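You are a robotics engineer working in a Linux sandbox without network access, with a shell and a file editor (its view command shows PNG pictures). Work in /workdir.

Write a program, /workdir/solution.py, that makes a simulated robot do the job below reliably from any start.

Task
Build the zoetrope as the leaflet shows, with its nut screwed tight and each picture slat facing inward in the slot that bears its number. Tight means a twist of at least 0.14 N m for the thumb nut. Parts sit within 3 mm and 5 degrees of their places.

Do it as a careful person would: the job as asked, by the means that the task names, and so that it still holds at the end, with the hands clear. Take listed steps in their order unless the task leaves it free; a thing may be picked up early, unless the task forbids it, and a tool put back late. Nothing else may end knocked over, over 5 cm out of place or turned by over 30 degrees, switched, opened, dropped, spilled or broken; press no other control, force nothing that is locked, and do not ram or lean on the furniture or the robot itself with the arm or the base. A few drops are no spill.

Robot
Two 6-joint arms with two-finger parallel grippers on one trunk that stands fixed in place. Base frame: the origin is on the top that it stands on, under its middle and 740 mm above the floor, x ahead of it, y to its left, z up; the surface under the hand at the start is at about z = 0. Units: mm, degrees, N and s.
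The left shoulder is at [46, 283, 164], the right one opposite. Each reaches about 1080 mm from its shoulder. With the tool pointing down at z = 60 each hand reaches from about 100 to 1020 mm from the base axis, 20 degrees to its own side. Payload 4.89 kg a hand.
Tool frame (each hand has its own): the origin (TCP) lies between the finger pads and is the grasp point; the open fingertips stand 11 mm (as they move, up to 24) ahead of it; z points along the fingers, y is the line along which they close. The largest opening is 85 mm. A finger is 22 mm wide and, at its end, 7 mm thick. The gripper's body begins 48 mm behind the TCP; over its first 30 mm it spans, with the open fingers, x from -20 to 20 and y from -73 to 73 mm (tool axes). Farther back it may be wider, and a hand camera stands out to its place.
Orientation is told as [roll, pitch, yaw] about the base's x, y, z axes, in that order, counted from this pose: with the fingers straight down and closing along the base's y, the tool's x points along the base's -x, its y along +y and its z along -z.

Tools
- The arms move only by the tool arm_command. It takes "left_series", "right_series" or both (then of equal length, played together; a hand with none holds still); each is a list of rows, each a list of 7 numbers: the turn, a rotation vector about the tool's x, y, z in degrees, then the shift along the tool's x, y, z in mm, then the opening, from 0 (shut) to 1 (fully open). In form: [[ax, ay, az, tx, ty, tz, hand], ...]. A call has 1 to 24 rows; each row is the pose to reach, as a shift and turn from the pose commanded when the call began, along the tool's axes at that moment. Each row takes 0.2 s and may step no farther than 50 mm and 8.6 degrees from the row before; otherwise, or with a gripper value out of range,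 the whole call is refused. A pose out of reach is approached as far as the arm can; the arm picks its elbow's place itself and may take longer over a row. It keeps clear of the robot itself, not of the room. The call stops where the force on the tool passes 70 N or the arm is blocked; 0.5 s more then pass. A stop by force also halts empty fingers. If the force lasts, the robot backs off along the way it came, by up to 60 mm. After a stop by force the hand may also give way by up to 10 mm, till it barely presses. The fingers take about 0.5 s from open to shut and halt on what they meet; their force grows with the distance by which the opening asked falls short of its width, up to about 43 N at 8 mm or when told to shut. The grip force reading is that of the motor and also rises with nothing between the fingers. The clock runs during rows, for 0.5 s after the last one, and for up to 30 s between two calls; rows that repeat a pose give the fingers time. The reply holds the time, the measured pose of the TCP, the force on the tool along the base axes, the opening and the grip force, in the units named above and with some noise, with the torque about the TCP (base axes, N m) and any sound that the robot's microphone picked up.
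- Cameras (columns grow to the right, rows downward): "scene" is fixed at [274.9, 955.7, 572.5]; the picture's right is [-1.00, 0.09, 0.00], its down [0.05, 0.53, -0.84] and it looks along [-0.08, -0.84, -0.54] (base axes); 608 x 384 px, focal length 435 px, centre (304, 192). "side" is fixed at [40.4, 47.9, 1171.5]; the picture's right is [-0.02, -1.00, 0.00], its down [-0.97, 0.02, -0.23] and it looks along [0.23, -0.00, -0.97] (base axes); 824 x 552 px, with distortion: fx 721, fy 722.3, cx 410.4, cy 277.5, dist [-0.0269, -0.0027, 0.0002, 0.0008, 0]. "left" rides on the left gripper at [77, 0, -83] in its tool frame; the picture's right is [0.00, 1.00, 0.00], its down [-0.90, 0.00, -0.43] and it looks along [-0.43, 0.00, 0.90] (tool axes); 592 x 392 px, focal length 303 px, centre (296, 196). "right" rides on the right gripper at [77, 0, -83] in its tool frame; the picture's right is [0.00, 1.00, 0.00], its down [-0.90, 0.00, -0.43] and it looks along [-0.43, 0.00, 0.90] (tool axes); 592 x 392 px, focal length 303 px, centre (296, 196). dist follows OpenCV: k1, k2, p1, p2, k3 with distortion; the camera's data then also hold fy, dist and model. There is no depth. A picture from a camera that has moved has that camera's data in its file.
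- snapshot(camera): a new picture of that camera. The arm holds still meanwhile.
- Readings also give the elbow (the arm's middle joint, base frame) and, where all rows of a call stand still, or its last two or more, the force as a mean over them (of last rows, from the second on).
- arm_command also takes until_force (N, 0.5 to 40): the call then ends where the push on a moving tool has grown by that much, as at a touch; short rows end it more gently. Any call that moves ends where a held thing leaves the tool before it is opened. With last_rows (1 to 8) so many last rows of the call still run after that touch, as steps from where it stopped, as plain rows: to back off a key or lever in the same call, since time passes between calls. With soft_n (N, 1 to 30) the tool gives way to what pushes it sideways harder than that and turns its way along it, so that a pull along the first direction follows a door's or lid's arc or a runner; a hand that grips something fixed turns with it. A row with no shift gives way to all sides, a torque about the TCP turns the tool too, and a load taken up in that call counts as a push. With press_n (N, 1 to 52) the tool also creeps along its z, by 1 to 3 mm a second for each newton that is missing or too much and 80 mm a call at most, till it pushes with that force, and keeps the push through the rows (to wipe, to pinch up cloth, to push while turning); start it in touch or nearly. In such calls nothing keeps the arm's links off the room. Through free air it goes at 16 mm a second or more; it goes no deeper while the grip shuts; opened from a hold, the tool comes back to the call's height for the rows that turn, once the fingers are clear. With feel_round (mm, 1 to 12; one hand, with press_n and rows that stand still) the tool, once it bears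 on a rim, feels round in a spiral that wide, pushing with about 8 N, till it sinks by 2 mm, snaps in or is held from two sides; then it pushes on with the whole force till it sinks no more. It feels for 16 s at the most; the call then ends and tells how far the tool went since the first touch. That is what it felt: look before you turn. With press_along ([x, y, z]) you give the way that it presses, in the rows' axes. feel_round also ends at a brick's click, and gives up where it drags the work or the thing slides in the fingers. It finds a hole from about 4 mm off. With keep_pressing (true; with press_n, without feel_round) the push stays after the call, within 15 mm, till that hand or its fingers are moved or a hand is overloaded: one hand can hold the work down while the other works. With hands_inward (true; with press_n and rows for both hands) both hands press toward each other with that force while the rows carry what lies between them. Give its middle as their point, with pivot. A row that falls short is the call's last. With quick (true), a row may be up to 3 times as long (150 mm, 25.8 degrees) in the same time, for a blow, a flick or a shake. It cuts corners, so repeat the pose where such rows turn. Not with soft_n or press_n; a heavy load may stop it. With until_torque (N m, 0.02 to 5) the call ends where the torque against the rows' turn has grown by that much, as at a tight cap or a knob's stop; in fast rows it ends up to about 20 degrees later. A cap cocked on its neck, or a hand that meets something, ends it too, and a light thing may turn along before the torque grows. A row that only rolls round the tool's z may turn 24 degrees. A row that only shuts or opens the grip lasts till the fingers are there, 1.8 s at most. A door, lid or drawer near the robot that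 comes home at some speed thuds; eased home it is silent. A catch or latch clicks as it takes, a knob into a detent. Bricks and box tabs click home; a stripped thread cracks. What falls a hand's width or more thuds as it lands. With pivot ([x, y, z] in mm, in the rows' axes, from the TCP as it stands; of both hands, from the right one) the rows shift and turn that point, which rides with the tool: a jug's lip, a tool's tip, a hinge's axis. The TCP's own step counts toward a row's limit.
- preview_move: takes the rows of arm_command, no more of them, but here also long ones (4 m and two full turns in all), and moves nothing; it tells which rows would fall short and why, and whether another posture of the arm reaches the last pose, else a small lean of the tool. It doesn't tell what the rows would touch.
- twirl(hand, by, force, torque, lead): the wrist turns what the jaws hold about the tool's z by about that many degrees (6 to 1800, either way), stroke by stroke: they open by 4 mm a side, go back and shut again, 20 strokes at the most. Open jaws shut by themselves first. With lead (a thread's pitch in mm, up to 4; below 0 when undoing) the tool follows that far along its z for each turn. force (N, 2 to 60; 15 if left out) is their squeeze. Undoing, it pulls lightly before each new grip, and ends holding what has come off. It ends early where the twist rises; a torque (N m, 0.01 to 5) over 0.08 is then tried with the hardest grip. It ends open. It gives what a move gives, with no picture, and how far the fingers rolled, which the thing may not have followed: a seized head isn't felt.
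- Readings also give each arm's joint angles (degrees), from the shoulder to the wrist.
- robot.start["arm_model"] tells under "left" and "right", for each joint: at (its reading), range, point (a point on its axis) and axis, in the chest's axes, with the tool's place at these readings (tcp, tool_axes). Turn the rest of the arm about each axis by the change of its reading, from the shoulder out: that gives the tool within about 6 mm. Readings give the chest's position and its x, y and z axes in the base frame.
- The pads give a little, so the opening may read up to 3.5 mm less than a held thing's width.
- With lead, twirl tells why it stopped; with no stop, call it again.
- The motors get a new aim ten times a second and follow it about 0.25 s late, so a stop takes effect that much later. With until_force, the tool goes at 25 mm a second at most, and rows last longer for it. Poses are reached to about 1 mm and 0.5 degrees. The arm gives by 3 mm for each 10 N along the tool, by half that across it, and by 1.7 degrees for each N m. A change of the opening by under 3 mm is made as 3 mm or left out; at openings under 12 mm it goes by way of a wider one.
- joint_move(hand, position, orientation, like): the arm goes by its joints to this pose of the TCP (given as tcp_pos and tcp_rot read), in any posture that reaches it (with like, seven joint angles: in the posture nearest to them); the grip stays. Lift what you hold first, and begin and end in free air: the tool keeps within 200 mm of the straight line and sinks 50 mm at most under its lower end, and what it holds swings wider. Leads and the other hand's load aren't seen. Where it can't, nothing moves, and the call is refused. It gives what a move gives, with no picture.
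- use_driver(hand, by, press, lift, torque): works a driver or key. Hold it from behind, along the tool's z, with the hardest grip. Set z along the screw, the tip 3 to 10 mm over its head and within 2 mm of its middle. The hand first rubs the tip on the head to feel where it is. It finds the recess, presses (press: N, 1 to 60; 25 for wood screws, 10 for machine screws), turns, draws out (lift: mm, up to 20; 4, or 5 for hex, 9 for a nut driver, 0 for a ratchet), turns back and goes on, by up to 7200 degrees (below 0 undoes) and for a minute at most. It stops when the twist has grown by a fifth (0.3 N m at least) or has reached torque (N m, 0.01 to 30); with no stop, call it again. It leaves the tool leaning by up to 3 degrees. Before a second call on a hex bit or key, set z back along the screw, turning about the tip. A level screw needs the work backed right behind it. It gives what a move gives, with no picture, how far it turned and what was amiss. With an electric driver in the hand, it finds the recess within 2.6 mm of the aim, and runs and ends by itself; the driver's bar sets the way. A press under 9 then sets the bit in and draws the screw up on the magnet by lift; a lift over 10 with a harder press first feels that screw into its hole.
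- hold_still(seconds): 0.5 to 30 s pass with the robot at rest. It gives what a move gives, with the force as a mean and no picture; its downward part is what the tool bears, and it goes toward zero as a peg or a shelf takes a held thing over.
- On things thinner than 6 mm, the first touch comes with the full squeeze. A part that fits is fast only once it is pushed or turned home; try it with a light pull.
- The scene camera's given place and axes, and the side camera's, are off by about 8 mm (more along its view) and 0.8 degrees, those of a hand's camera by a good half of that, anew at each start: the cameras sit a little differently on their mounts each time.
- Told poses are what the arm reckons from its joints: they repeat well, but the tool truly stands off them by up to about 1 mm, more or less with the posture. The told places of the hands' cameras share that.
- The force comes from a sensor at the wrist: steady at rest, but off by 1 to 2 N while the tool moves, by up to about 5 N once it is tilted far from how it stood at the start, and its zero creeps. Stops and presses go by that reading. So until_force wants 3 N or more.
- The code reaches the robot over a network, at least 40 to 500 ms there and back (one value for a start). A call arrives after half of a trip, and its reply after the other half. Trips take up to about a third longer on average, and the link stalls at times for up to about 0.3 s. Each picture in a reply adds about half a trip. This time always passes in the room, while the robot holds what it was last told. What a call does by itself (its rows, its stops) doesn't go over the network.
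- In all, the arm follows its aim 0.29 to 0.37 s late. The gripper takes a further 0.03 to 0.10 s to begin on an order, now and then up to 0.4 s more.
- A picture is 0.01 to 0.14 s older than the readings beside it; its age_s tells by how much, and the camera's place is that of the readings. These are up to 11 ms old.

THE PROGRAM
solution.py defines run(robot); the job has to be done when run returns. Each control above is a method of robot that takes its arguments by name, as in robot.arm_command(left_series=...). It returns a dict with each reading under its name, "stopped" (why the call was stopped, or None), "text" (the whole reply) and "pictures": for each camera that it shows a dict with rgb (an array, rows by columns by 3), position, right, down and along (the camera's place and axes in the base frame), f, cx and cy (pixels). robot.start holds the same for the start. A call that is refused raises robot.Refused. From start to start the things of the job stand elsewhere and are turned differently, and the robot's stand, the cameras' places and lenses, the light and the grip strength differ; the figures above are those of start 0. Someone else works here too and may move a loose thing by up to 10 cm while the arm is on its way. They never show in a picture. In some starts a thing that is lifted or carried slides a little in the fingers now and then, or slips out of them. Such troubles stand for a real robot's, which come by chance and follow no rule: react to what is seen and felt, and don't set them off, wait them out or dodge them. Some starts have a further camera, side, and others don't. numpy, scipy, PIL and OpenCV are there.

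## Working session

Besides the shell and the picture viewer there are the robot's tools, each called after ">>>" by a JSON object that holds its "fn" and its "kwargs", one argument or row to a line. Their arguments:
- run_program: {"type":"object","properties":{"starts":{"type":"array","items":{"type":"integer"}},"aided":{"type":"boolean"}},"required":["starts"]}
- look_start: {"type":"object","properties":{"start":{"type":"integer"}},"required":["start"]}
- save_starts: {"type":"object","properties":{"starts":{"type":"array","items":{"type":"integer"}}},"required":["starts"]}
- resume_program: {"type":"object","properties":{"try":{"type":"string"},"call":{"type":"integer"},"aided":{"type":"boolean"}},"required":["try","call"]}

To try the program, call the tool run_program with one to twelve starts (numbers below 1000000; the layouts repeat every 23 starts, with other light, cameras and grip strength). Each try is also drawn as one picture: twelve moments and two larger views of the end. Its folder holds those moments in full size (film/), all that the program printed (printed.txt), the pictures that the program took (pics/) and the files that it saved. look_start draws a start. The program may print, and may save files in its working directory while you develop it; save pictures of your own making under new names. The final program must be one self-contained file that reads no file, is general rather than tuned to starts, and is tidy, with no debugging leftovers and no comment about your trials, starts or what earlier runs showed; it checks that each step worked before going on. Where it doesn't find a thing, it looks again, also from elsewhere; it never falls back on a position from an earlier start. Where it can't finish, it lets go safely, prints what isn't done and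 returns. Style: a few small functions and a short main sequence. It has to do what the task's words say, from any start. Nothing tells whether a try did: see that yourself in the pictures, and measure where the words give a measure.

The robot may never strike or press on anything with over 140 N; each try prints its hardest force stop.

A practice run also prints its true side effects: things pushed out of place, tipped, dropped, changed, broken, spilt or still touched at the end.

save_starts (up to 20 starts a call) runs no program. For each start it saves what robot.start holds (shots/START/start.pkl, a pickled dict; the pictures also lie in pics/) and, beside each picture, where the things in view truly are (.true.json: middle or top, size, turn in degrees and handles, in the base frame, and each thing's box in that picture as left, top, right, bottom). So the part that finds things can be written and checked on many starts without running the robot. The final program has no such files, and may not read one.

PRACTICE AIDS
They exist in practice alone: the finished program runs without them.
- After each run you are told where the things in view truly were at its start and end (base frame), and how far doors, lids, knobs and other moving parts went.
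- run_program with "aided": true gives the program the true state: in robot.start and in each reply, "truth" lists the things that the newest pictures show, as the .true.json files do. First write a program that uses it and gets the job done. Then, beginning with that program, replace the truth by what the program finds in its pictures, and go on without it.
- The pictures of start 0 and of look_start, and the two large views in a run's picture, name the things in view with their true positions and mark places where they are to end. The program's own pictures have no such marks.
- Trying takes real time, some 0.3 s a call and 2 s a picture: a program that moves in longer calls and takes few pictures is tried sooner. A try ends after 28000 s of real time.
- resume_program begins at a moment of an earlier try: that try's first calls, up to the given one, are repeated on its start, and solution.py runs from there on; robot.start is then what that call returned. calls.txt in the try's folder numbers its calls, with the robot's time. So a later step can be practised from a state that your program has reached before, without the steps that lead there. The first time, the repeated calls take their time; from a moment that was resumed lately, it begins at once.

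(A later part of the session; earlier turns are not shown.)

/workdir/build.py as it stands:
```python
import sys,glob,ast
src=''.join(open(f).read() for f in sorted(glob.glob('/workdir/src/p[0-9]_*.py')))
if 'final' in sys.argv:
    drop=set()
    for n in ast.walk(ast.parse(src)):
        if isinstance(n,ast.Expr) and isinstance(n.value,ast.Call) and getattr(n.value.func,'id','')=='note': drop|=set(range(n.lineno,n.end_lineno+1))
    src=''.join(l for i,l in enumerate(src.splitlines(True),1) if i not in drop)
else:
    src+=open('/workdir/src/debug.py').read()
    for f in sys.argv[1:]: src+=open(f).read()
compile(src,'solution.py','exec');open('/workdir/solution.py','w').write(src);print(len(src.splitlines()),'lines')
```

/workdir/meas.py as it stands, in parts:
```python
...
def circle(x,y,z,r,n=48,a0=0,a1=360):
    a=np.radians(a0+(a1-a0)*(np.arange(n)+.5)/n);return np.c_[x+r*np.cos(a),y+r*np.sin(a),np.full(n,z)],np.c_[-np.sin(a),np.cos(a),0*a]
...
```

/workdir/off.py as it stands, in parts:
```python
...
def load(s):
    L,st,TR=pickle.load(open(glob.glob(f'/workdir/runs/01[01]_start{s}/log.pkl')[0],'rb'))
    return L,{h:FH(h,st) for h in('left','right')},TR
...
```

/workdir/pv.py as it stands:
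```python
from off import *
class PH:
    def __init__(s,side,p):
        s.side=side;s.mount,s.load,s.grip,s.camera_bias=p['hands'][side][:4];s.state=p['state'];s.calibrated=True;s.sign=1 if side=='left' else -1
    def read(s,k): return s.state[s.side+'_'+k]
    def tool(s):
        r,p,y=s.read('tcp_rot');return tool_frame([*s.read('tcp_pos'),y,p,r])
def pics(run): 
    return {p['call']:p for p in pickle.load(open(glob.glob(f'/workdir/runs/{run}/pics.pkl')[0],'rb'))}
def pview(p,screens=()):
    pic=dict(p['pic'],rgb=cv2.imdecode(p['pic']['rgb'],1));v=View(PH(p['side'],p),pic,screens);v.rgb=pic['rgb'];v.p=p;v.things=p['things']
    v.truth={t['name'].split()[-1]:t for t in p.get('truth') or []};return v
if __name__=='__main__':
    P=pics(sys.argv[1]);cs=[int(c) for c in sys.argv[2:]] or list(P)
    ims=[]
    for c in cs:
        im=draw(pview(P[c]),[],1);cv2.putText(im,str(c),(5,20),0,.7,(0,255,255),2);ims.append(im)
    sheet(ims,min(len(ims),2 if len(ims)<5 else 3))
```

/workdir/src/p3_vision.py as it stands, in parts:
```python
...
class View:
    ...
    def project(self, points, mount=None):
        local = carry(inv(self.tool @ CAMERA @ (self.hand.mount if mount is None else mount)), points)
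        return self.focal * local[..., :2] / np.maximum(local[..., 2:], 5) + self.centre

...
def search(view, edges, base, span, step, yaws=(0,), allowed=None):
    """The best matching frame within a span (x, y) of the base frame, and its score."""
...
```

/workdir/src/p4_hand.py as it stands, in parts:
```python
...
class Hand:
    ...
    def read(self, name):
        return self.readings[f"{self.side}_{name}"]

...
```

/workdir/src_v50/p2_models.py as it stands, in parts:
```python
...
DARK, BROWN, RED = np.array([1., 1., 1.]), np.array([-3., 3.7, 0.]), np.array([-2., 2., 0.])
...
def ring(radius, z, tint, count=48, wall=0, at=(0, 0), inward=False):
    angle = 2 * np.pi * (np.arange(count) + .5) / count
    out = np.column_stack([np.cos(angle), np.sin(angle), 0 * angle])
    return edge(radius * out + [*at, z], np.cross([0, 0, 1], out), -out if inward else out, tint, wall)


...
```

View /workdir/v/a.png

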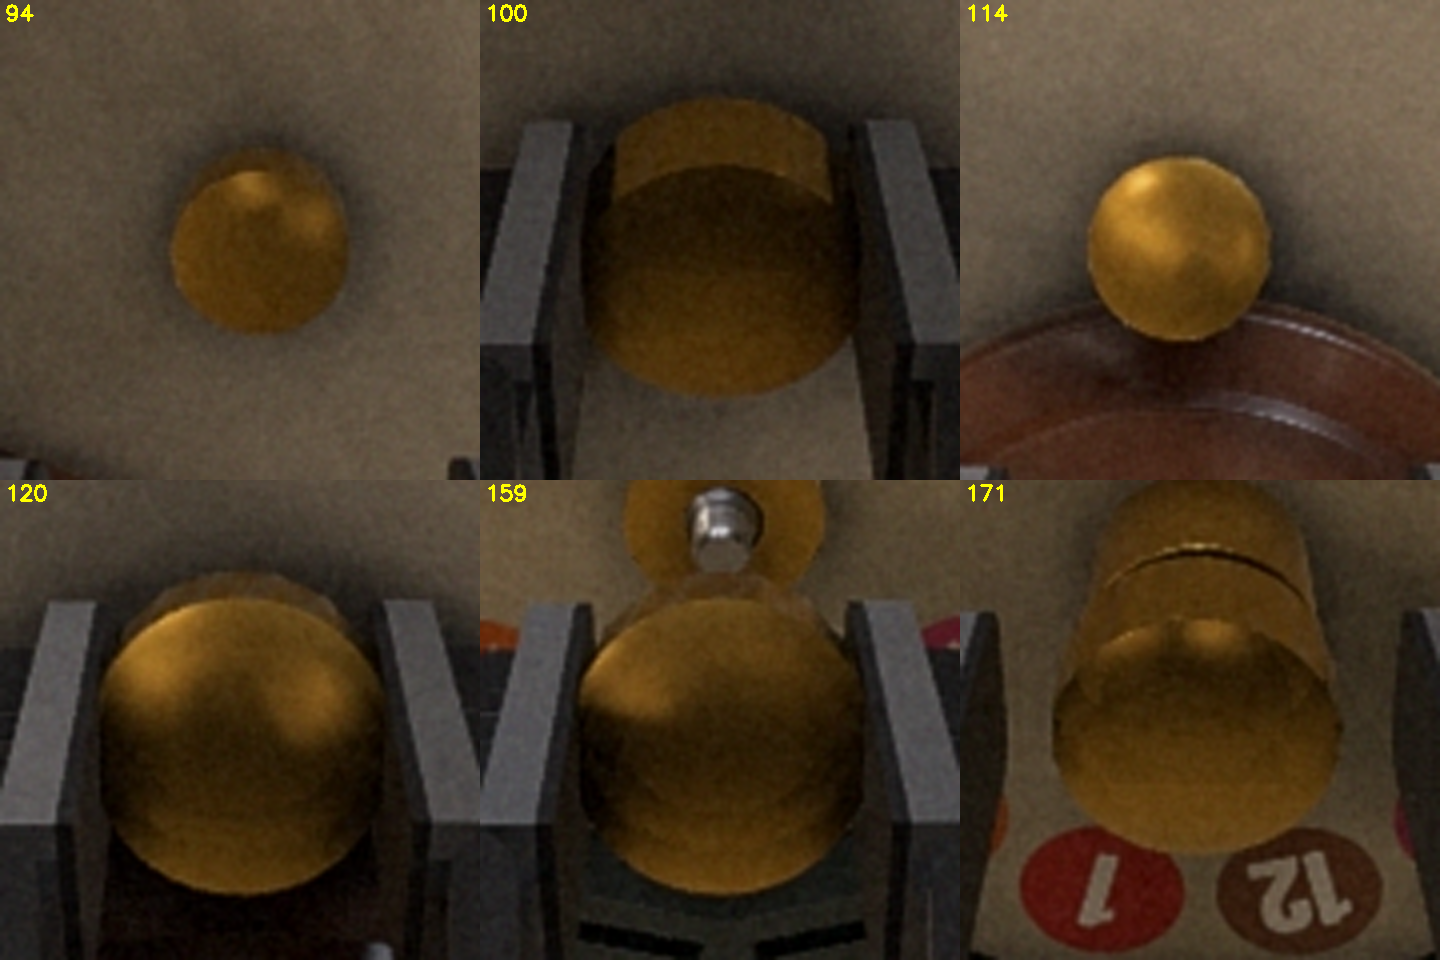

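```bash
cd /workdir; cat runs/060_start234/printed.txt | head -20; sed -n '160,175p' runs/060_start234/calls.txt | cut -c1-200; cat > solution.py <<'E'
def run(robot):
    print(robot.start["text"][:900])
    o = robot.arm_command(right_series=[[0,0,0,0,0,0,.6]]*3+[[0,0,0,0,0,-40,.6],[0,0,0,0,0,-80,.6]])
    o = robot.snapshot(camera="right"); print(o.get("truth"))
E
```

```text
Stopped because the fingers met something on their way to the nut. Not done: tightening the nut, tuning the cameras, slat 10, slat 11, slat 12, slat 1, slat 2, slat 3, slat 4, slat 5, slat 6, slat 7, slat 8, slat 9
160 207.3 s arm_command
161 209.1 s arm_command
162 212.6 s arm_command
163 265.6 s twirl
164 318.1 s twirl
165 370.9 s twirl
166 423.3 s twirl
167 475.8 s twirl
168 528.5 s twirl
169 581.6 s twirl
170 581.8 s snapshot
171 582.0 s snapshot
172 584.6 s arm_command
173 586.3 s arm_command
174 587.4 s arm_command
175 588.5 s arm_command
```

>>> {"fn": "resume_program", "kwargs": {
  "try": "060_start234",
  "call": 169,
  "aided": true
}}

```text
start 234: the program ran to its end; ended at 584 s after 2 calls; force stops 0; side effects: none; picture: runs/061_start234/film.png
truly, at the start (base frame, mm): zoetrope foot middle [342.0, 132.0, 50.0], turned -81.0 degrees; steel collar middle [164.0, 91.0, 7.0], turned -91.0 degrees; slotted drum middle [258.0, 490.0, 13.0], turned -96.0 degrees; picture slat middle [315.0, -46.0, 53.0], turned -90.0 degrees; picture slat middle [220.0, 266.0, 53.0], turned -90.0 degrees; picture slat middle [410.0, 266.0, 53.0], turned -90.0 degrees; picture slat middle [220.0, -46.0, 53.0], turned -90.0 degrees; picture slat middle [315.0, 266.0, 53.0], turned -90.0 degrees; picture slat middle [410.0, -46.0, 53.0], turned -90.0 degrees;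 picture slat middle [220.0, 330.0, 53.0], turned -90.0 degrees; picture slat middle [315.0, -110.0, 53.0], turned -90.0 degrees; picture slat middle [410.0, -110.0, 53.0], turned -90.0 degrees; picture slat middle [315.0, 330.0, 53.0], turned -90.0 degrees; picture slat middle [220.0, -110.0, 53.0], turned -90.0 degrees; picture slat middle [410.0, 330.0, 53.0], turned -90.0 degrees; red hoop middle [353.0, -303.0, 10.0], turned -102.0 degrees
truly, at the end (base frame, mm): zoetrope foot middle [342.0, 132.0, 50.0], turned -81.0 degrees; steel collar middle [342.0, 132.0, 57.0], turned -90.0 degrees; slotted drum middle [342.0, 132.0, 77.0], turned -105.0 degrees; picture slat middle [315.0, -46.0, 53.0], turned -90.0 degrees; picture slat middle [220.0, 266.0, 53.0], turned -90.0 degrees; picture slat middle [410.0, 266.0, 53.0], turned -90.0 degrees; picture slat middle [220.0, -46.0, 53.0], turned -90.0 degrees; picture slat middle [315.0, 266.0, 53.0], turned -90.0 degrees; picture slat middle [410.0, -46.0, 53.0], turned -90.0 degrees; picture slat middle [220.0, 330.0, 53.0], turned -90.0 degrees; picture slat middle [315.0, -110.0, 53.0], turned -90.0 degrees; picture slat middle [410.0, -110.0, 53.0], turned -90.0 degrees; picture slat middle [315.0, 330.0, 53.0], turned -90.0 degrees; picture slat middle [220.0, -110.0, 53.0], turned -90.0 degrees; picture slat middle [410.0, 330.0, 53.0], turned -90.0 degrees; red hoop middle [353.0, -303.0, 10.0], turned -102.0 degrees
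]
right_finger_gap: 44.5
right_grasp_force: 0.0
right_joint angles: [50.3, 23.4, 0.0, 95.9, 118.1, 89.5, 50.3]
right_elbow: [163.0, -286.0, 553.9]
chest position: [-0.0, 0.1, 163.9]
chest axes: [[1.0, 0.0, 0.0], [0.0, 1.0, 0.0], [0.0, 0.0, 1.0]]
fingers rolled: 720.0
strokes: 6
[{'name': 'zoetrope foot', 'centre': [342.0, 132.0, 50.0], 'size': [150.0, 150.0, 99.0], 'yaw': -81.0, 'tilt': 0, 'foot_top_z': [0.0, 100.0]}, {'name': 'steel collar', 'centre': [342.0, 132.0, 57.0], 'size': [36.0, 36.0, 14.0], 'yaw': -90.0, 'tilt': 0, 'foot_top_z': [50.0, 64.0]}, {'name': 'slotted drum', 'centre': [342.0, 132.0, 77.0], 'size': [192.0, 192.0, 26.0], 'yaw': -105.0, 'tilt': 0, 'foot_top_z': [64.0, 90.0]}, {'name': 'picture slat', 'centre': [315.0, -46.0, 53.0], 'size': [36.0, 4.0, 95.0], 'yaw': -90.0, 'tilt': 0, 'foot_top_z': [5.0, 100.0]}, {'name': 'picture slat', 'centre': [220.0, 266.0, 53.0], 'size': [36.0, 4.0, 95.0], 'yaw': -90.0, 'tilt': 0, 'foot_top_z': [5.0, 100.0]}, {'name': 'picture slat', 'centre': [410.0, 266.0, 53.0], 'size': [36.0, 4.0, 95.0], 'yaw': -90.0, 'tilt': 0, 'foot_top_z': [5.0, 100.0]}, {'name': 'picture slat', 'centre': [220.0, -46.0, 53.0], 'size': [36.0, 4.0, 95.0], 'yaw': -90.0, 'tilt': 0, 'foot_top_z': [5.0, 100.0]}, {'name': 'picture slat', 'centre': [315.0, 266.0, 53.0], 'size': [36.0, 4.0, 95.0], 'yaw': -90.0, 'tilt': 0, 'foot_top_z': [5.0, 100.0]}, {'name': 'picture slat', 'centre': [410.0, -46.0, 53.0], 'size': [36.0, 4.0, 95.0], 'yaw': -90.0, 'tilt': 0, 'foot_top_z': [5.0, 100.0]}, {'name': 'picture slat', 'centre': [220.0, 330.0, 53.0], 'size': [36.0, 4.0, 95.0], 'yaw': -90.0, 'tilt': 0, 'foot_top_z': [5.0, 100.0]}, {'name': 'picture slat', 'centre': [315.0, -110.0, 53.0], 'size': [36.0, 4.0, 95.0], 'yaw': -90.0, 'tilt': 0, 'foot_top_z': [5.0, 100.0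]}, {'name': 'picture slat', 'centre': [410.0, -110.0, 53.0], 'size': [36.0, 4.0, 95.0], 'yaw': -90.0, 'tilt': 0, 'foot_top_z': [5.0, 100.0]}, {'name': 'picture slat', 'centre': [315.0, 330.0, 53.0], 'size': [36.0, 4.0, 95.0], 'yaw': -90.0, 'tilt': 0, 'foot_top_z': [5.0, 100.0]}, {'name': 'picture slat', 'centre': [220.0, -110.0, 53.0], 'size': [36.0, 4.0, 95.0], 'yaw': -90.0, 'tilt': 0, 'foot_top_z': [5.0, 100.0]}, {'name': 'picture slat', 'centre': [410.0, 330.0, 53.0], 'size': [36.0, 4.0, 95.0], 'yaw': -90.0, 'tilt': 0, 'foot_top_z': [5.0, 100.0]}, {'name': 'red hoop', 'centre': [353.0, -303.0, 10.0], 'size': [194.0, 194.0, 20.0], 'yaw': -102.0, 'tilt': 0, 'foot_top_z': [0.0, 20.0]}]
```

```bash
cd /workdir; ls runs/061_start234 runs/061_start234/pics runs/061_start234/film; ls src; git -C /workdir status 2>&1 | head -2
```

```text
runs/061_start234:
calls.txt
film
film.png
pics
printed.txt
solution.py

runs/061_start234/film:
00_0s.png
01_21s.png
02_45s.png
03_65s.png
04_84s.png
05_107s.png
06_126s.png
07_158s.png
08_188s.png
09_266s.png
10_476s.png
11_584s.png

runs/061_start234/pics:
208_right.json
208_right.png
collect.py
debug.py
p1_geometry.py
p2_models.py
p3_vision.py
p4_hand.py
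p5_bench.py
p6_job.py
p7_main.py
bash: line 601: git: command not found
```

View /workdir/runs/061_start234/film.png

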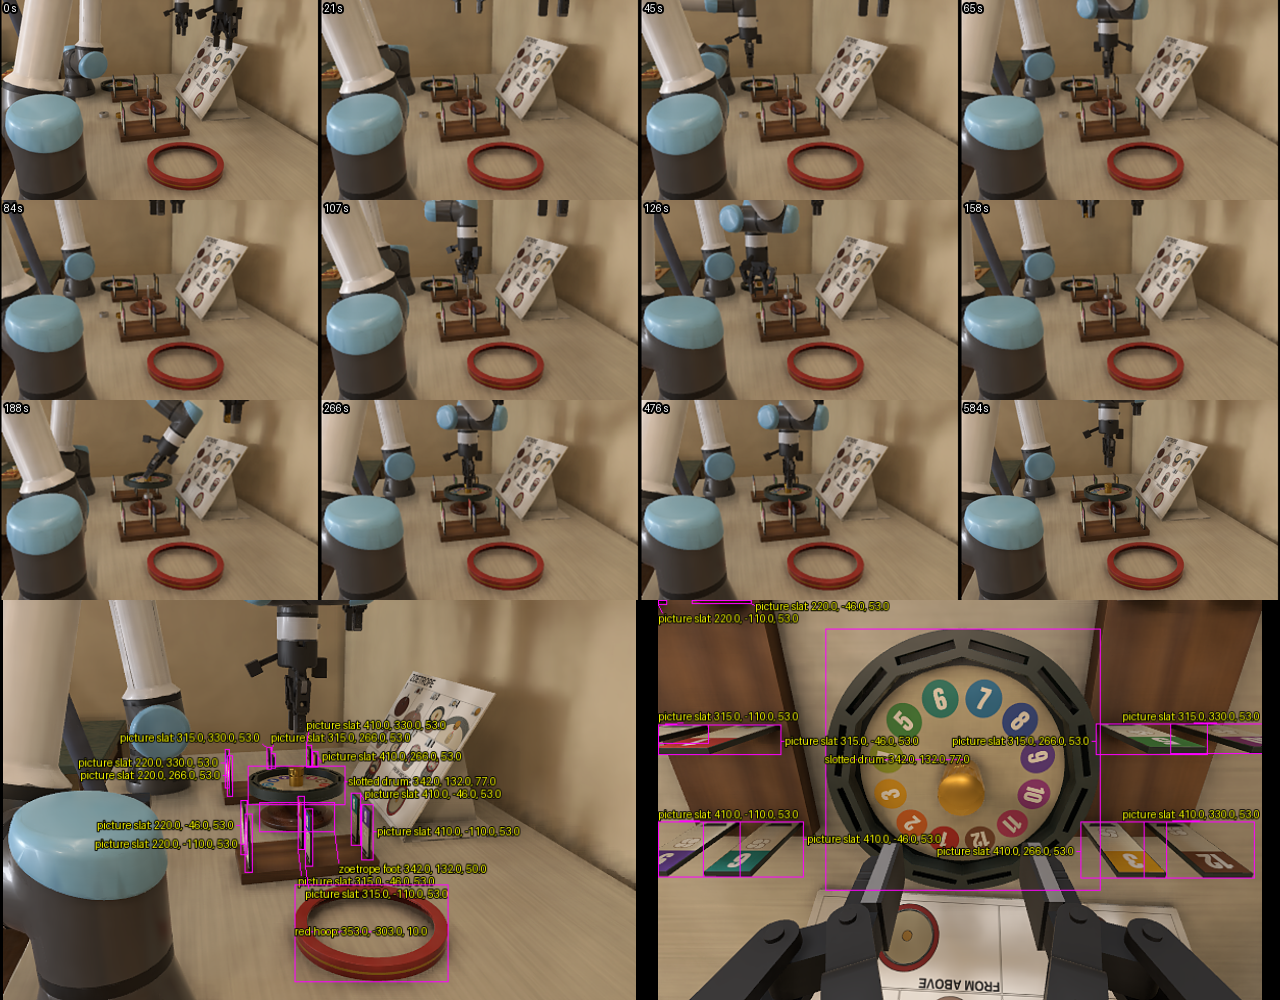

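```bash
cd /workdir; cat > solution.py <<'E'
def run(robot):
    def show(o): print(o["right_tcp_pos"], o["right_tcp_rot"], o["right_ft_force"], o["right_wrist_torque"], o["right_finger_gap"], o["stopped"], o.get("fingers rolled"))
    show(robot.start)
    show(robot.arm_command(right_series=[[0,0,0,0,0,-3,.52]]*2))
    for k in range(3):
        o = robot.twirl(hand="right", by=720, lead=1.25, force=20, torque=.2); show(o)
        robot.snapshot(camera="right")
        if o["stopped"] and abs(o["fingers rolled"]) < 20: break
E
```

```text
(no output)
```

>>> {"fn": "resume_program", "kwargs": {
  "try": "060_start234",
  "call": 169,
  "aided": false
}}

```text
start 234: the program ran to its end; ended at 742 s after 7 calls; force stops 0; side effects: none; picture: runs/062_start234/film.png
truly, at the start (base frame, mm): zoetrope foot middle [342.0, 132.0, 50.0], turned -81.0 degrees; steel collar middle [164.0, 91.0, 7.0], turned -91.0 degrees; slotted drum middle [258.0, 490.0, 13.0], turned -96.0 degrees; picture slat middle [315.0, -46.0, 53.0], turned -90.0 degrees; picture slat middle [220.0, 266.0, 53.0], turned -90.0 degrees; picture slat middle [410.0, 266.0, 53.0], turned -90.0 degrees; picture slat middle [220.0, -46.0, 53.0], turned -90.0 degrees; picture slat middle [315.0, 266.0, 53.0], turned -90.0 degrees; picture slat middle [410.0, -46.0, 53.0], turned -90.0 degrees; picture slat middle [220.0, 330.0, 53.0], turned -90.0 degrees; picture slat middle [315.0, -110.0, 53.0], turned -90.0 degrees; picture slat middle [410.0, -110.0, 53.0], turned -90.0 degrees; picture slat middle [315.0, 330.0, 53.0], turned -90.0 degrees; picture slat middle [220.0, -110.0, 53.0], turned -90.0 degrees; picture slat middle [410.0, 330.0, 53.0], turned -90.0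 degrees; red hoop middle [353.0, -303.0, 10.0], turned -102.0 degrees
truly, at the end (base frame, mm): zoetrope foot middle [342.0, 132.0, 50.0], turned -81.0 degrees; steel collar middle [342.0, 132.0, 57.0], turned -90.0 degrees; slotted drum middle [342.0, 132.0, 77.0], turned -105.0 degrees; picture slat middle [315.0, -46.0, 53.0], turned -90.0 degrees; picture slat middle [220.0, 266.0, 53.0], turned -90.0 degrees; picture slat middle [410.0, 266.0, 53.0], turned -90.0 degrees; picture slat middle [220.0, -46.0, 53.0], turned -90.0 degrees; picture slat middle [315.0, 266.0, 53.0], turned -90.0 degrees; picture slat middle [410.0, -46.0, 53.0], turned -90.0 degrees; picture slat middle [220.0, 330.0, 53.0], turned -90.0 degrees; picture slat middle [315.0, -110.0, 53.0], turned -90.0 degrees; picture slat middle [410.0, -110.0, 53.0], turned -90.0 degrees; picture slat middle [315.0, 330.0, 53.0], turned -90.0 degrees; picture slat middle [220.0, -110.0, 53.0], turned -90.0 degrees; picture slat middle [410.0, 330.0, 53.0], turned -90.0 degrees; red hoop middle [353.0, -303.0, 10.0], turned -102.0 degrees
[342.4, 132.5, 117.4] [-0.6, 1.2, -0.1] [0.4, 0.0, -0.2] [0.01, 0.05, 0.0] 44.5 None 720.0
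[342.3, 132.7, 120.2] [-0.6, 1.2, -0.1] [0.3, -0.1, -0.6] [0.02, 0.03, 0.01] 44.5 None None
[342.7, 132.9, 120.2] [-0.8, 1.2, 0.0] [-0.1, 0.0, -0.1] [-0.01, -0.02, 0.01] 44.5 None 720.0
[342.4, 132.8, 120.2] [-0.2, 1.2, -0.1] [-0.1, 0.1, 0.0] [0.0, -0.01, -0.01] 44.5 None 720.0
[341.6, 132.1, 119.9] [0.0, 1.0, -0.2] [0.3, 0.1, 0.0] [0.01, 0.03, 0.01] 44.5 None 720.0
```

```bash
cd /workdir; export OMP_NUM_THREADS=1; python3 build.py >/dev/null; ls runs/062_start234/pics; python3 - <<'E'
from pv import *
P=pics('060_start234')
ims=[]
def crop(im,px,r,k):
    x,y=np.array(px).astype(int)
    im=cv2.copyMakeBorder(np.ascontiguousarray(im),r,r,r,r,0)[y:y+2*r,x:x+2*r]
    return cv2.resize(im,None,fx=k,fy=k,interpolation=cv2.INTER_CUBIC),np.array([x-r,y-r])
for c in (171,179):
    p=P[c];im=cv2.imdecode(p['pic']['rgb'],1)[:,:,::-1];v=pview(p)
    ctr=p['things']['drum'][:2,3] if c==171 else np.array([t['centre'] for t in p['truth'] if 'foot' in t['name']][0][:2])
    im,o=crop(im,v.project(np.array([[*ctr,100]]))[0],80,4)
    im=np.clip(im*1.5,0,255).astype(np.uint8)
    for r,z,col in ((14,70,(255,0,0)),(14,90,(0,255,0)),(15,106.5,(0,0,255)),(15,114.5,(255,0,255))):
        for q in v.project(ring(r,z,DARK,24,at=ctr)[:,:3]): cv2.circle(im,tuple(((q-o+.5)*4).astype(int)),1,col,-1)
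    print(c,v.tool[:3,3],ctr)
    ims.append(im)
cv2.imwrite('v/a.png',np.hstack(ims))
E
```

```text
210_right.json
210_right.png
213_right.json
213_right.png
216_right.json
216_right.png
171 [342.3 132.5 117.6] [341.23 132.18]
179 [341.  131.6 133.4] [340. 122.]
```

View /workdir/v/a.png

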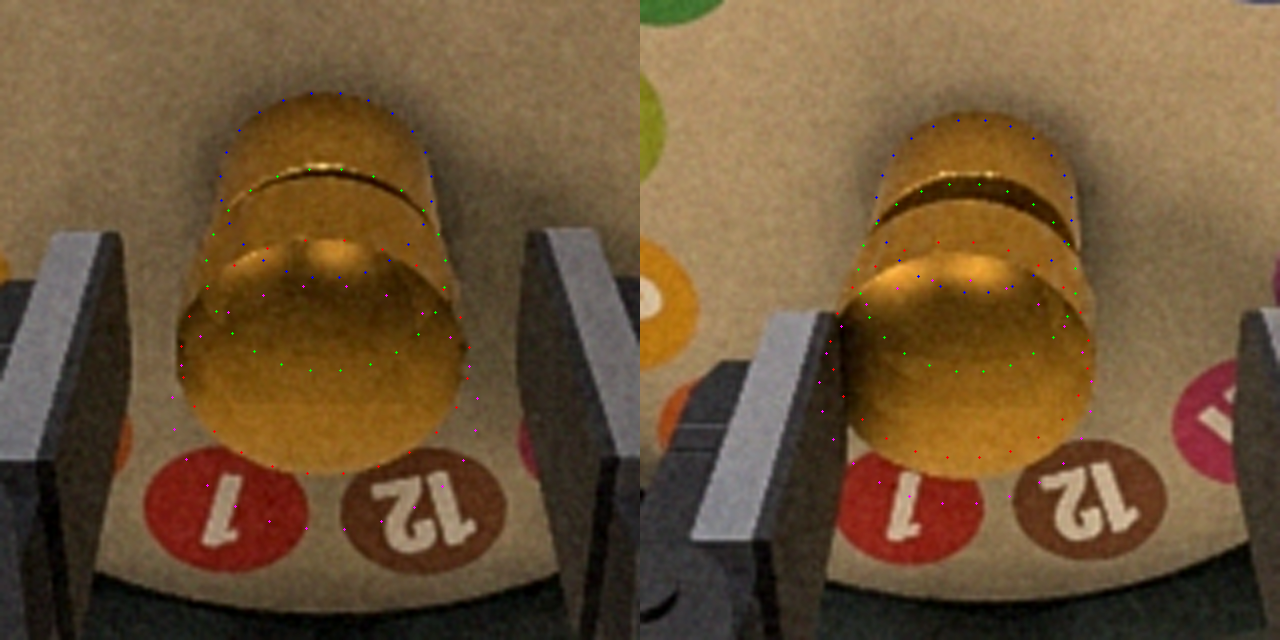

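```bash
cd /workdir; export OMP_NUM_THREADS=1; python3 - <<'E'
import glob,re
rows=[];felt=[]
for f in sorted(glob.glob('runs/0[3-6]*/log.txt')):
    L=open(f).read().split('\n')
    z=[(float(m.group(1).split()[2]),'None' in l) for l in L for m in [re.search(r'#\d+ twirl \[(.*?)\]',l)] if m]
    s=[float(m.group(1).split(',')[2]) for l in L for m in [re.search(r'first touch: \[(.*?)\]',l)] if m]
    if z: rows.append((f,z,s))
import numpy as np
for k in range(3):
    v=sorted((z[k][0],f.split('/')[1]) for f,z,s in rows if len(z)>k and z[k][1]); print(k,len(v),v[:2],v[-4:])
print(sorted((min(s),f.split('/')[1]) for f,z,s in rows if s)[:8])
print(sorted((len(z),f.split('/')[1]) for f,z,s in rows)[-6:])
E
grep -l "nut slipped" runs/*/log.txt; cat resume.py; cat exp.py
```

```text
0 58 [(-3.3, '035_start118'), (-3.2, '048_start163')] [(-1.7, '048_start165'), (-1.4, '043_start149'), (-0.9, '060_start237'), (-0.7, '060_start234')]
1 58 [(-6.6, '048_start168'), (-6.5, '050_start193')] [(-4.2, '048_start164'), (-3.8, '043_start149'), (-3.4, '060_start237'), (-1.3, '060_start234')]
2 5 [(-9.4, '048_start168'), (-8.5, '035_start120')] [(-8.5, '035_start120'), (-7.6, '060_start230'), (-6.7, '043_start149'), (-1.7, '060_start234')]
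[(-6.0, '060_start234'), (-2.3, '035_start115'), (-1.2, '048_start165'), (-0.8, '035_start119'), (-0.7, '043_start143'), (-0.7, '048_start162'), (-0.7, '050_start184'), (-0.7, '060_start238')]
[(4, '060_start237'), (4, '060_start238'), (4, '060_start239'), (4, '060_start240'), (4, '060_start241'), (7, '060_start234')]
runs/043_start144/log.txt
runs/043_start145/log.txt
runs/060_start234/log.txt
# python3 resume.py RUN SNAPSHOT_CALL experiment.py : solution.py that restores the bench as it was at that snapshot
import sys,pickle,glob,base64,subprocess
P={p['call']:p for p in pickle.load(open(glob.glob(f'/workdir/runs/{sys.argv[1]}/pics.pkl')[0],'rb'))}
p=P[int(sys.argv[2])]
st=dict(things={k:v.tolist() for k,v in p['things'].items()},built=p['built'],call=p['call'],
        hands={s:[x.tolist() if hasattr(x,'tolist') else x for x in h] for s,h in p['hands'].items()})
open('/tmp/res.py','w').write('''
STATE = %r
def restore(robot):
    o = robot.hold_still(seconds=.5)
    robot.start = dict(o, pictures={s: dict(position=np.zeros(3)) for s in ("left", "right")})
    b = Bench(robot); b.things.update({k: np.array(v) for k, v in STATE["things"].items()}); b.built = STATE["built"]
    for h in b.hands:
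        m, h.load, g, bias = STATE["hands"][h.side][:4]
        h.mount, h.grip, h.calibrated = np.array(m), None if g is None else np.array(g), True
        h.gap = 0 if h.load else h.read("finger_gap")
    return b
def _run(robot): experiment(restore(robot), robot)
''' % st)
subprocess.run(['python3','build.py','/tmp/res.py',sys.argv[3]])

def experiment(bench, robot):
    number = next(n for n in (10, 11, 12, 1, 2, 3, 4, 5, 6, 7, 8, 9) if n not in bench.built)
    bench.missing = number
    print(attempt(bench, partial(set_slat, number=number), 7))
```

```bash
cd /workdir; for s in 230 239; do echo == $s; grep -E "found stray|TROUBLE|DROPPED|chose (free|take the|hand|hold|lift|put it)|closed|dragged|BUG|preview" runs/060_start$s/log.txt | cut -c1-200 | tail -32; done
```

```text
== 230
1057 #1004 preview right hand would fall short: row 3, 4, 5 (row 3: the arm would meet the other arm; short by 79.0 mm and 21.0 degrees; no clear posture reaches the last pose from here)
1057 #1005 preview right hand would fall short: row 3, 4, 5 (row 3: the arm would meet the other arm; short by 68.0 mm and 18.0 degrees; no clear posture reaches the last pose from here)
1057 #1006 preview right hand would fall short: row 2, 3, 4 (row 2: the arm would meet the other arm; short by 70.0 mm and 1.0 degrees; no clear posture reaches the last pose from here)
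1057 #1007 preview right hand would fall short: row 3, 4, 5 (row 3: the arm would meet the other arm; short by 87.0 mm and 23.0 degrees; no clear posture reaches the last pose from here)
1057 #1008 preview right hand would fall short: row 2, 3, 4 (row 2: the arm would meet the other arm; short by 59.0 mm and 1.0 degrees; no clear posture reaches the last pose from here)
1057 #1009 preview right hand would fall short: row 2, 3, 4 (row 2: the arm would meet the other arm; short by 81.0 mm and 2.0 degrees; no clear posture reaches the last pose from here)
1057 #1010 preview right hand would fall short: row 3, 4, 5 (row 3: the arm would meet the other arm; short by 93.0 mm and 25.0 degrees; no clear posture reaches the last pose from here)
1057 #1011 preview right hand would fall short: row 3, 4, 5 (row 3: the arm would meet the other arm; short by 84.0 mm and 22.0 degrees; no clear posture reaches the last pose from here)
1057 #1012 preview right hand would fall short: row 2, 3, 4 (row 2: the arm would meet the other arm; short by 54.0 mm and 2.0 degrees; no clear posture reaches the last pose from here)
1057 #1013 preview right hand would fall short: row 3, 4, 5 (row 3: the arm would meet the other arm; short by 101.0 mm and 28.0 degrees; no clear posture reaches the last pose from here)
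1057 #1014 preview left hand would fall short: row 3, 4 (row 3: the arm would meet the robot's body; short by 63.0 mm and 0.0 degrees; another posture of the arm reaches the last pose)
1057 #1015 preview left hand would fall short: row 3, 4 (row 3: the arm would meet the robot's body; short by 54.0 mm and 0.0 degrees; another posture of the arm reaches the last pose)
1057 #1016 preview left hand would fall short: row 4, 5 (row 4: the arm would meet the robot's body; short by 54.0 mm and 0.0 degrees; another posture of the arm reaches the last pose)
1057 #1017 preview left hand would fall short: row 4, 5 (row 4: the arm would meet the robot's body; short by 50.0 mm and 0.0 degrees; another posture of the arm reaches the last pose)
1057 #1018 preview right hand would fall short: row 2, 3, 4 (row 2: the arm would meet the other arm; short by 45.0 mm and 2.0 degrees; no clear posture reaches the last pose from here)
1057 #1019 preview right hand would fall short: row 2, 3, 4 (row 2: the arm would meet the other arm; short by 64.0 mm and 3.0 degrees; no clear posture reaches the last pose from here)
1057 #1020 preview right hand would fall short: row 3, 4, 5 (row 3: the arm would meet the other arm; short by 108.0 mm and 30.0 degrees; no clear posture reaches the last pose from here)
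1057 #1021 preview right hand would fall short: row 3, 4, 5 (row 3: the arm would meet the other arm; short by 100.0 mm and 28.0 degrees; no clear posture reaches the last pose from here)
1057 #1022 preview left hand would fall short: row 3, 4 (row 3: the arm would meet the robot's body; short by 54.0 mm and 0.0 degrees; another posture of the arm reaches the last pose)
1057 #1023 preview left hand would fall short: row 3, 4 (row 3: the arm would meet the robot's body; short by 64.0 mm and 0.0 degrees; another posture of the arm reaches the last pose)
1057 #1024 preview left hand would fall short: row 3, 4 (row 3: the arm would meet the robot's body; short by 83.0 mm and 0.0 degrees; another posture of the arm reaches the last pose)
1057 #1025 preview left hand would fall short: row 4, 5 (row 4: the arm would meet the robot's body; short by 54.0 mm and 0.0 degrees; another posture of the arm reaches the last pose)
1057 #1026 preview left hand would fall short: row 4, 5 (row 4: the arm would meet the robot's body; short by 65.0 mm and 0.0 degrees; another posture of the arm reaches the last pose)
1057 #1027 preview left hand would fall short: row 3, 4 (row 3: the arm would meet the robot's body; short by 60.0 mm and 0.0 degrees; another posture of the arm reaches the last pose)
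1057 #1028 preview left hand would fall short: row 4, 5 (row 4: the arm would meet the robot's body; short by 76.0 mm and 0.0 degrees; another posture of the arm reaches the last pose)
1057 #1029 preview left hand would fall short: row 2, 3, 4 (row 2: the arm would meet the robot's body; short by 20.0 mm and 1.0 degrees; no clear posture reaches the last pose from here; it does with
1057 #1030 preview left hand would fall short: row 4, 5 (row 4: the arm would meet the robot's body; short by 49.0 mm and 0.0 degrees; another posture of the arm reaches the last pose)
1057 #1031 chose take the stray left [132.9 222.9 20.9 2.21 29.8 -0.00] cost 105.3 room 12.5
1071 #1037 closed stray 35.9 17.5 [0.80 -1.00 2.70]
1071 #1038 pic closed
1072 #1042 TROUBLE Trouble('the slat is held too near its end to be handed over') [0 0]
1072 #1043 chose put it down left [335.1 379.9 26.5 -0.15 30.0 -0.00] cost 18.0 room 19.4
== 239
1193 #697 preview left hand would fall short: row 5, 6 (row 5: the arm would meet the robot's body; short by 72.0 mm and 0.0 degrees; another posture of the arm reaches the last pose)
1193 #698 preview left hand would fall short: row 5, 6 (row 5: the arm would meet the robot's body; short by 92.0 mm and 0.0 degrees; another posture of the arm reaches the last pose)
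1207 #701 chose take the stray right [320.2 382.7 17.3 65.2 1.96 -8.45] cost 40.0 room 52.2
1212 #704 TROUBLE Trouble('the right arm fell short of its aim') [0 0]
1233 #716 found stray <[322.3 381.4 -2.07 65.1 2.02 -5.10]> False 0.89 TRUE [[[323.0 381.0 2.00] 155.0 90]]
1233 #717 preview left hand would fall short: row 5 (row 5: the arm would meet the robot's body; short by 18.0 mm and 0.0 degrees; another posture of the arm reaches the last pose)
1233 #718 preview left hand would fall short: row 5 (row 5: the arm would meet the robot's body; short by 18.0 mm and 0.0 degrees; another posture of the arm reaches the last pose)
1233 #719 preview left hand would fall short: row 5 (row 5: the arm would meet the robot's body; short by 17.0 mm and 0.0 degrees; another posture of the arm reaches the last pose)
1233 #720 preview left hand would fall short: row 5 (row 5: the arm would meet the robot's body; short by 33.0 mm and 0.0 degrees; another posture of the arm reaches the last pose)
1248 #723 chose take the stray right [322.6 382.0 16.8 65.1 2.02 -0.01] cost 40.1 room 47.0
1252 #726 TROUBLE Trouble('the right arm fell short of its aim') [0 0]
1272 #737 found stray <[322.4 381.1 -1.94 65.0 2.04 0.78]> False 0.86 TRUE [[[323.0 381.0 2.00] 155.0 90]]
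1272 #738 preview left hand would fall short: row 5 (row 5: the arm would meet the robot's body; short by 17.0 mm and 0.0 degrees; another posture of the arm reaches the last pose)
1272 #739 preview left hand would fall short: row 5 (row 5: the arm would meet the robot's body; short by 17.0 mm and 0.0 degrees; another posture of the arm reaches the last pose)
1272 #740 preview left hand would fall short: row 5 (row 5: the arm would meet the robot's body; short by 15.0 mm and 0.0 degrees; another posture of the arm reaches the last pose)
1272 #741 preview left hand would fall short: row 5 (row 5: the arm would meet the robot's body; short by 32.0 mm and 0.0 degrees; another posture of the arm reaches the last pose)
1288 #744 chose take the stray right [322.7 381.7 16.9 65.0 2.04 0.00] cost 40.1 room 46.8
1292 #747 TROUBLE Trouble('the right arm fell short of its aim') [0 0]
1312 #758 found stray <[322.4 381.3 -1.95 65.1 2.14 1.42]> False 0.85 TRUE [[[323.0 381.0 2.00] 155.0 90]]
1312 #759 preview left hand would fall short: row 5 (row 5: the arm would meet the robot's body; short by 16.0 mm and 0.0 degrees; another posture of the arm reaches the last pose)
1312 #760 preview left hand would fall short: row 5 (row 5: the arm would meet the robot's body; short by 17.0 mm and 0.0 degrees; another posture of the arm reaches the last pose)
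1312 #761 preview left hand would fall short: row 5 (row 5: the arm would meet the robot's body; short by 15.0 mm and 0.0 degrees; another posture of the arm reaches the last pose)
1312 #762 preview left hand would fall short: row 5 (row 5: the arm would meet the robot's body; short by 32.0 mm and 0.0 degrees; another posture of the arm reaches the last pose)
1327 #765 chose take the stray right [322.6 381.9 16.9 65.1 2.14 0.00] cost 40.1 room 47.0
1331 #768 TROUBLE Trouble('the right arm fell short of its aim') [0 0]
1351 #779 found stray <[322.2 381.2 -2.34 65.0 2.18 -3.44]> False 0.87 TRUE [[[323.0 381.0 2.00] 155.0 90]]
1351 #780 preview left hand would fall short: row 5 (row 5: the arm would meet the robot's body; short by 18.0 mm and 0.0 degrees; another posture of the arm reaches the last pose)
1351 #781 preview left hand would fall short: row 5 (row 5: the arm would meet the robot's body; short by 18.0 mm and 0.0 degrees; another posture of the arm reaches the last pose)
1351 #782 preview left hand would fall short: row 5 (row 5: the arm would meet the robot's body; short by 17.0 mm and 0.0 degrees; another posture of the arm reaches the last pose)
1351 #783 preview left hand would fall short: row 5 (row 5: the arm would meet the robot's body; short by 33.0 mm and 0.0 degrees; another posture of the arm reaches the last pose)
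1366 #786 chose take the stray right [322.5 381.8 16.5 65.0 2.18 -0.00] cost 40.1 room 46.8
1370 #789 TROUBLE Trouble('the right arm fell short of its aim') [0 0]
```

```bash
cd /workdir; grep -E "STEP|found stray|TROUBLE|DROPPED|closed (s|[0-9])|dragged|BUG|lower|truth-in-hand!!|heard" runs/060_start237/log.txt | cut -c1-220 | sed -n '8,50p'; python3 - <<'E'
import pickle
P=pickle.load(open('runs/060_start237/pics.pkl','rb'))
for p in P:
    for t in p['truth'] or []:
        if 'slat' in t['name'] and t['centre'][0]>440: print(p['call'],t['centre'],t['tilt']);break
    else: continue
    break
E
```

```text
365 #150 STEP tuning the cameras
422 #189 STEP slat 10
441 #201 closed 10 4.00 35.3 [0.00 0.80 0.40]
447 #205 DROPPED 10 <[1.80 -2.20 2.60 -2.09 3.76 3.92]> [314.7 330.4] [[[360.0 325.0 21.0] -88.0 90]]
447 #207 TROUBLE Trouble('let go') [0 0]
455 #215 TROUBLE Trouble('slat 10 is not in its rack') [0 0]
462 #223 found stray <[314.7 330.4 52.5 0.05 0.00 0.00]> tipped 0 TRUE [[[360.0 325.0 21.0] -88.0 90]]
482 #233 found stray <[360.6 325.7 19.4 1.94 -1.38 -1.02]> True 1.04 TRUE [[[360.0 325.0 21.0] -88.0 90]]
499 #240 closed stray 36.1 39.1 [0.10 0.70 -0.10]
518 #252 closed 10 4.00 36.3 [-1.70 -2.10 -0.10]
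540 #262 lower 10 [0 0] short 0.58
543 #264 STEP slat 11
561 #276 closed 11 4.00 35.7 [0.40 -0.20 1.00]
566 #280 DROPPED 11 <[-3.20 3.99 1.13 -3.00 0.24 -1.01]> [219.8 -110.0] [[[217.0 -106.0 67.0] -92.0 0]]
566 #282 TROUBLE Trouble('let go') [0 0]
583 #293 closed 11 4.00 35.9 [-6.50 -0.50 2.50]
583 #294 truth-in-hand!! 11 [-2.12 0.45 -14.5] tilt 1 0.80 at [222.8 -108.2 91.9] gap 4.00
585 #295 truth-in-hand!! 11 [-1.47 -0.11 -14.3] tilt 0 0.10 at [223.9 -107.6 147.1] gap 4.00
585 #296 truth-in-hand!! 11 [-1.47 -0.11 -14.3] tilt 0 0.10 at [223.9 -107.6 147.1] gap 4.00
587 #297 truth-in-hand!! 11 [-1.37 -0.11 -13.8] tilt 0 0.10 at [223.9 -107.5 296.6] gap 4.00
589 #298 truth-in-hand!! 11 [-1.88 0.12 -14.3] tilt 0 0.14 at [379.7 204.1 295.1] gap 4.00
591 #299 truth-in-hand!! 11 [-1.80 -0.12 -14.5] tilt 0 0.10 at [378.6 203.0 195.9] gap 4.00
591 #300 truth-in-hand!! 11 [-1.80 -0.12 -14.5] tilt 0 0.10 at [378.6 203.0 195.9] gap 4.00
592 #301 truth-in-hand!! 11 [-2.20 0.02 -14.4] tilt 0 0.10 at [380.0 203.9 191.0] gap 4.00
594 #302 truth-in-hand!! 11 [-1.95 0.45 -14.5] tilt 0 0.10 at [379.0 204.4 156.9] gap 4.00
594 #302 lower 11 [0 0] short 0.03
597 #304 STEP slat 12
616 #316 closed 12 4.00 36.0 [-5.00 0.30 1.70]
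622 #320 DROPPED 12 <[0.21 1.57 4.94 -0.61 1.00 -2.45]> [413.4 329.7] [[[479.0 334.0 2.00] -91.0 90]]
622 #322 TROUBLE Trouble('let go') [0 0]
630 #330 TROUBLE Trouble('slat 12 is not in its rack') [0 0]
638 #339 found stray <[413.4 329.7 52.5 0.05 0.00 0.00]> tipped 0 TRUE [[[470.0 124.0 2.00] -146.0 90] [[479.0 334.0 2.00] -91.0 90]]
660 #349 found stray <[525.5 329.0 38.8 168.0 58.5 -12.9]> True 0.47 TRUE [[[470.0 124.0 2.00] -146.0 90] [[479.0 334.0 2.00] -91.0 90]]
706 #359 found stray <[408.4 227.5 44.0 93.1 56.7 4.46]> True 0.45 TRUE [[[470.0 124.0 2.00] -146.0 90] [[479.0 334.0 2.00] -91.0 90]]
752 #369 found stray <[446.0 161.9 35.1 -57.9 25.0 -0.58]> False 0.48 TRUE [[[470.0 124.0 2.00] -146.0 90] [[479.0 334.0 2.00] -91.0 90]]
794 #379 found stray <[451.0 335.1 -0.01 173.1 -18.2 7.30]> True 0.44 TRUE [[[470.0 124.0 2.00] -146.0 90] [[479.0 334.0 2.00] -91.0 90]]
794 #381 TROUBLE Trouble('slat 12 is nowhere to be seen') [0 0]
828 #388 TROUBLE Trouble('slat 12 is not in its rack') [0 0]
837 #397 found stray <[413.4 329.7 52.5 0.05 0.00 0.00]> tipped 0 TRUE [[[470.0 124.0 2.00] -146.0 90] [[479.0 334.0 2.00] -91.0 90]]
858 #407 found stray <[450.6 333.7 -23.2 -5.72 58.4 -6.66]> False 0.42 TRUE [[[470.0 124.0 2.00] -146.0 90] [[479.0 334.0 2.00] -91.0 90]]
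904 #417 found stray <[472.5 334.0 0.26 -0.77 3.11 -1.39]> True 0.72 TRUE [[[470.0 124.0 2.00] -146.0 90] [[479.0 334.0 2.00] -91.0 90]]
947 #424 closed stray 36.1 39.3 [0.00 0.60 0.70]
947 #425 truth-in-hand!! stray [-6.39 0.07 -0.08] tilt 90 3.00 at [474.2 334.0 24.0] gap 36.1
311 [470.0, 124.0, 2.0] 90
```

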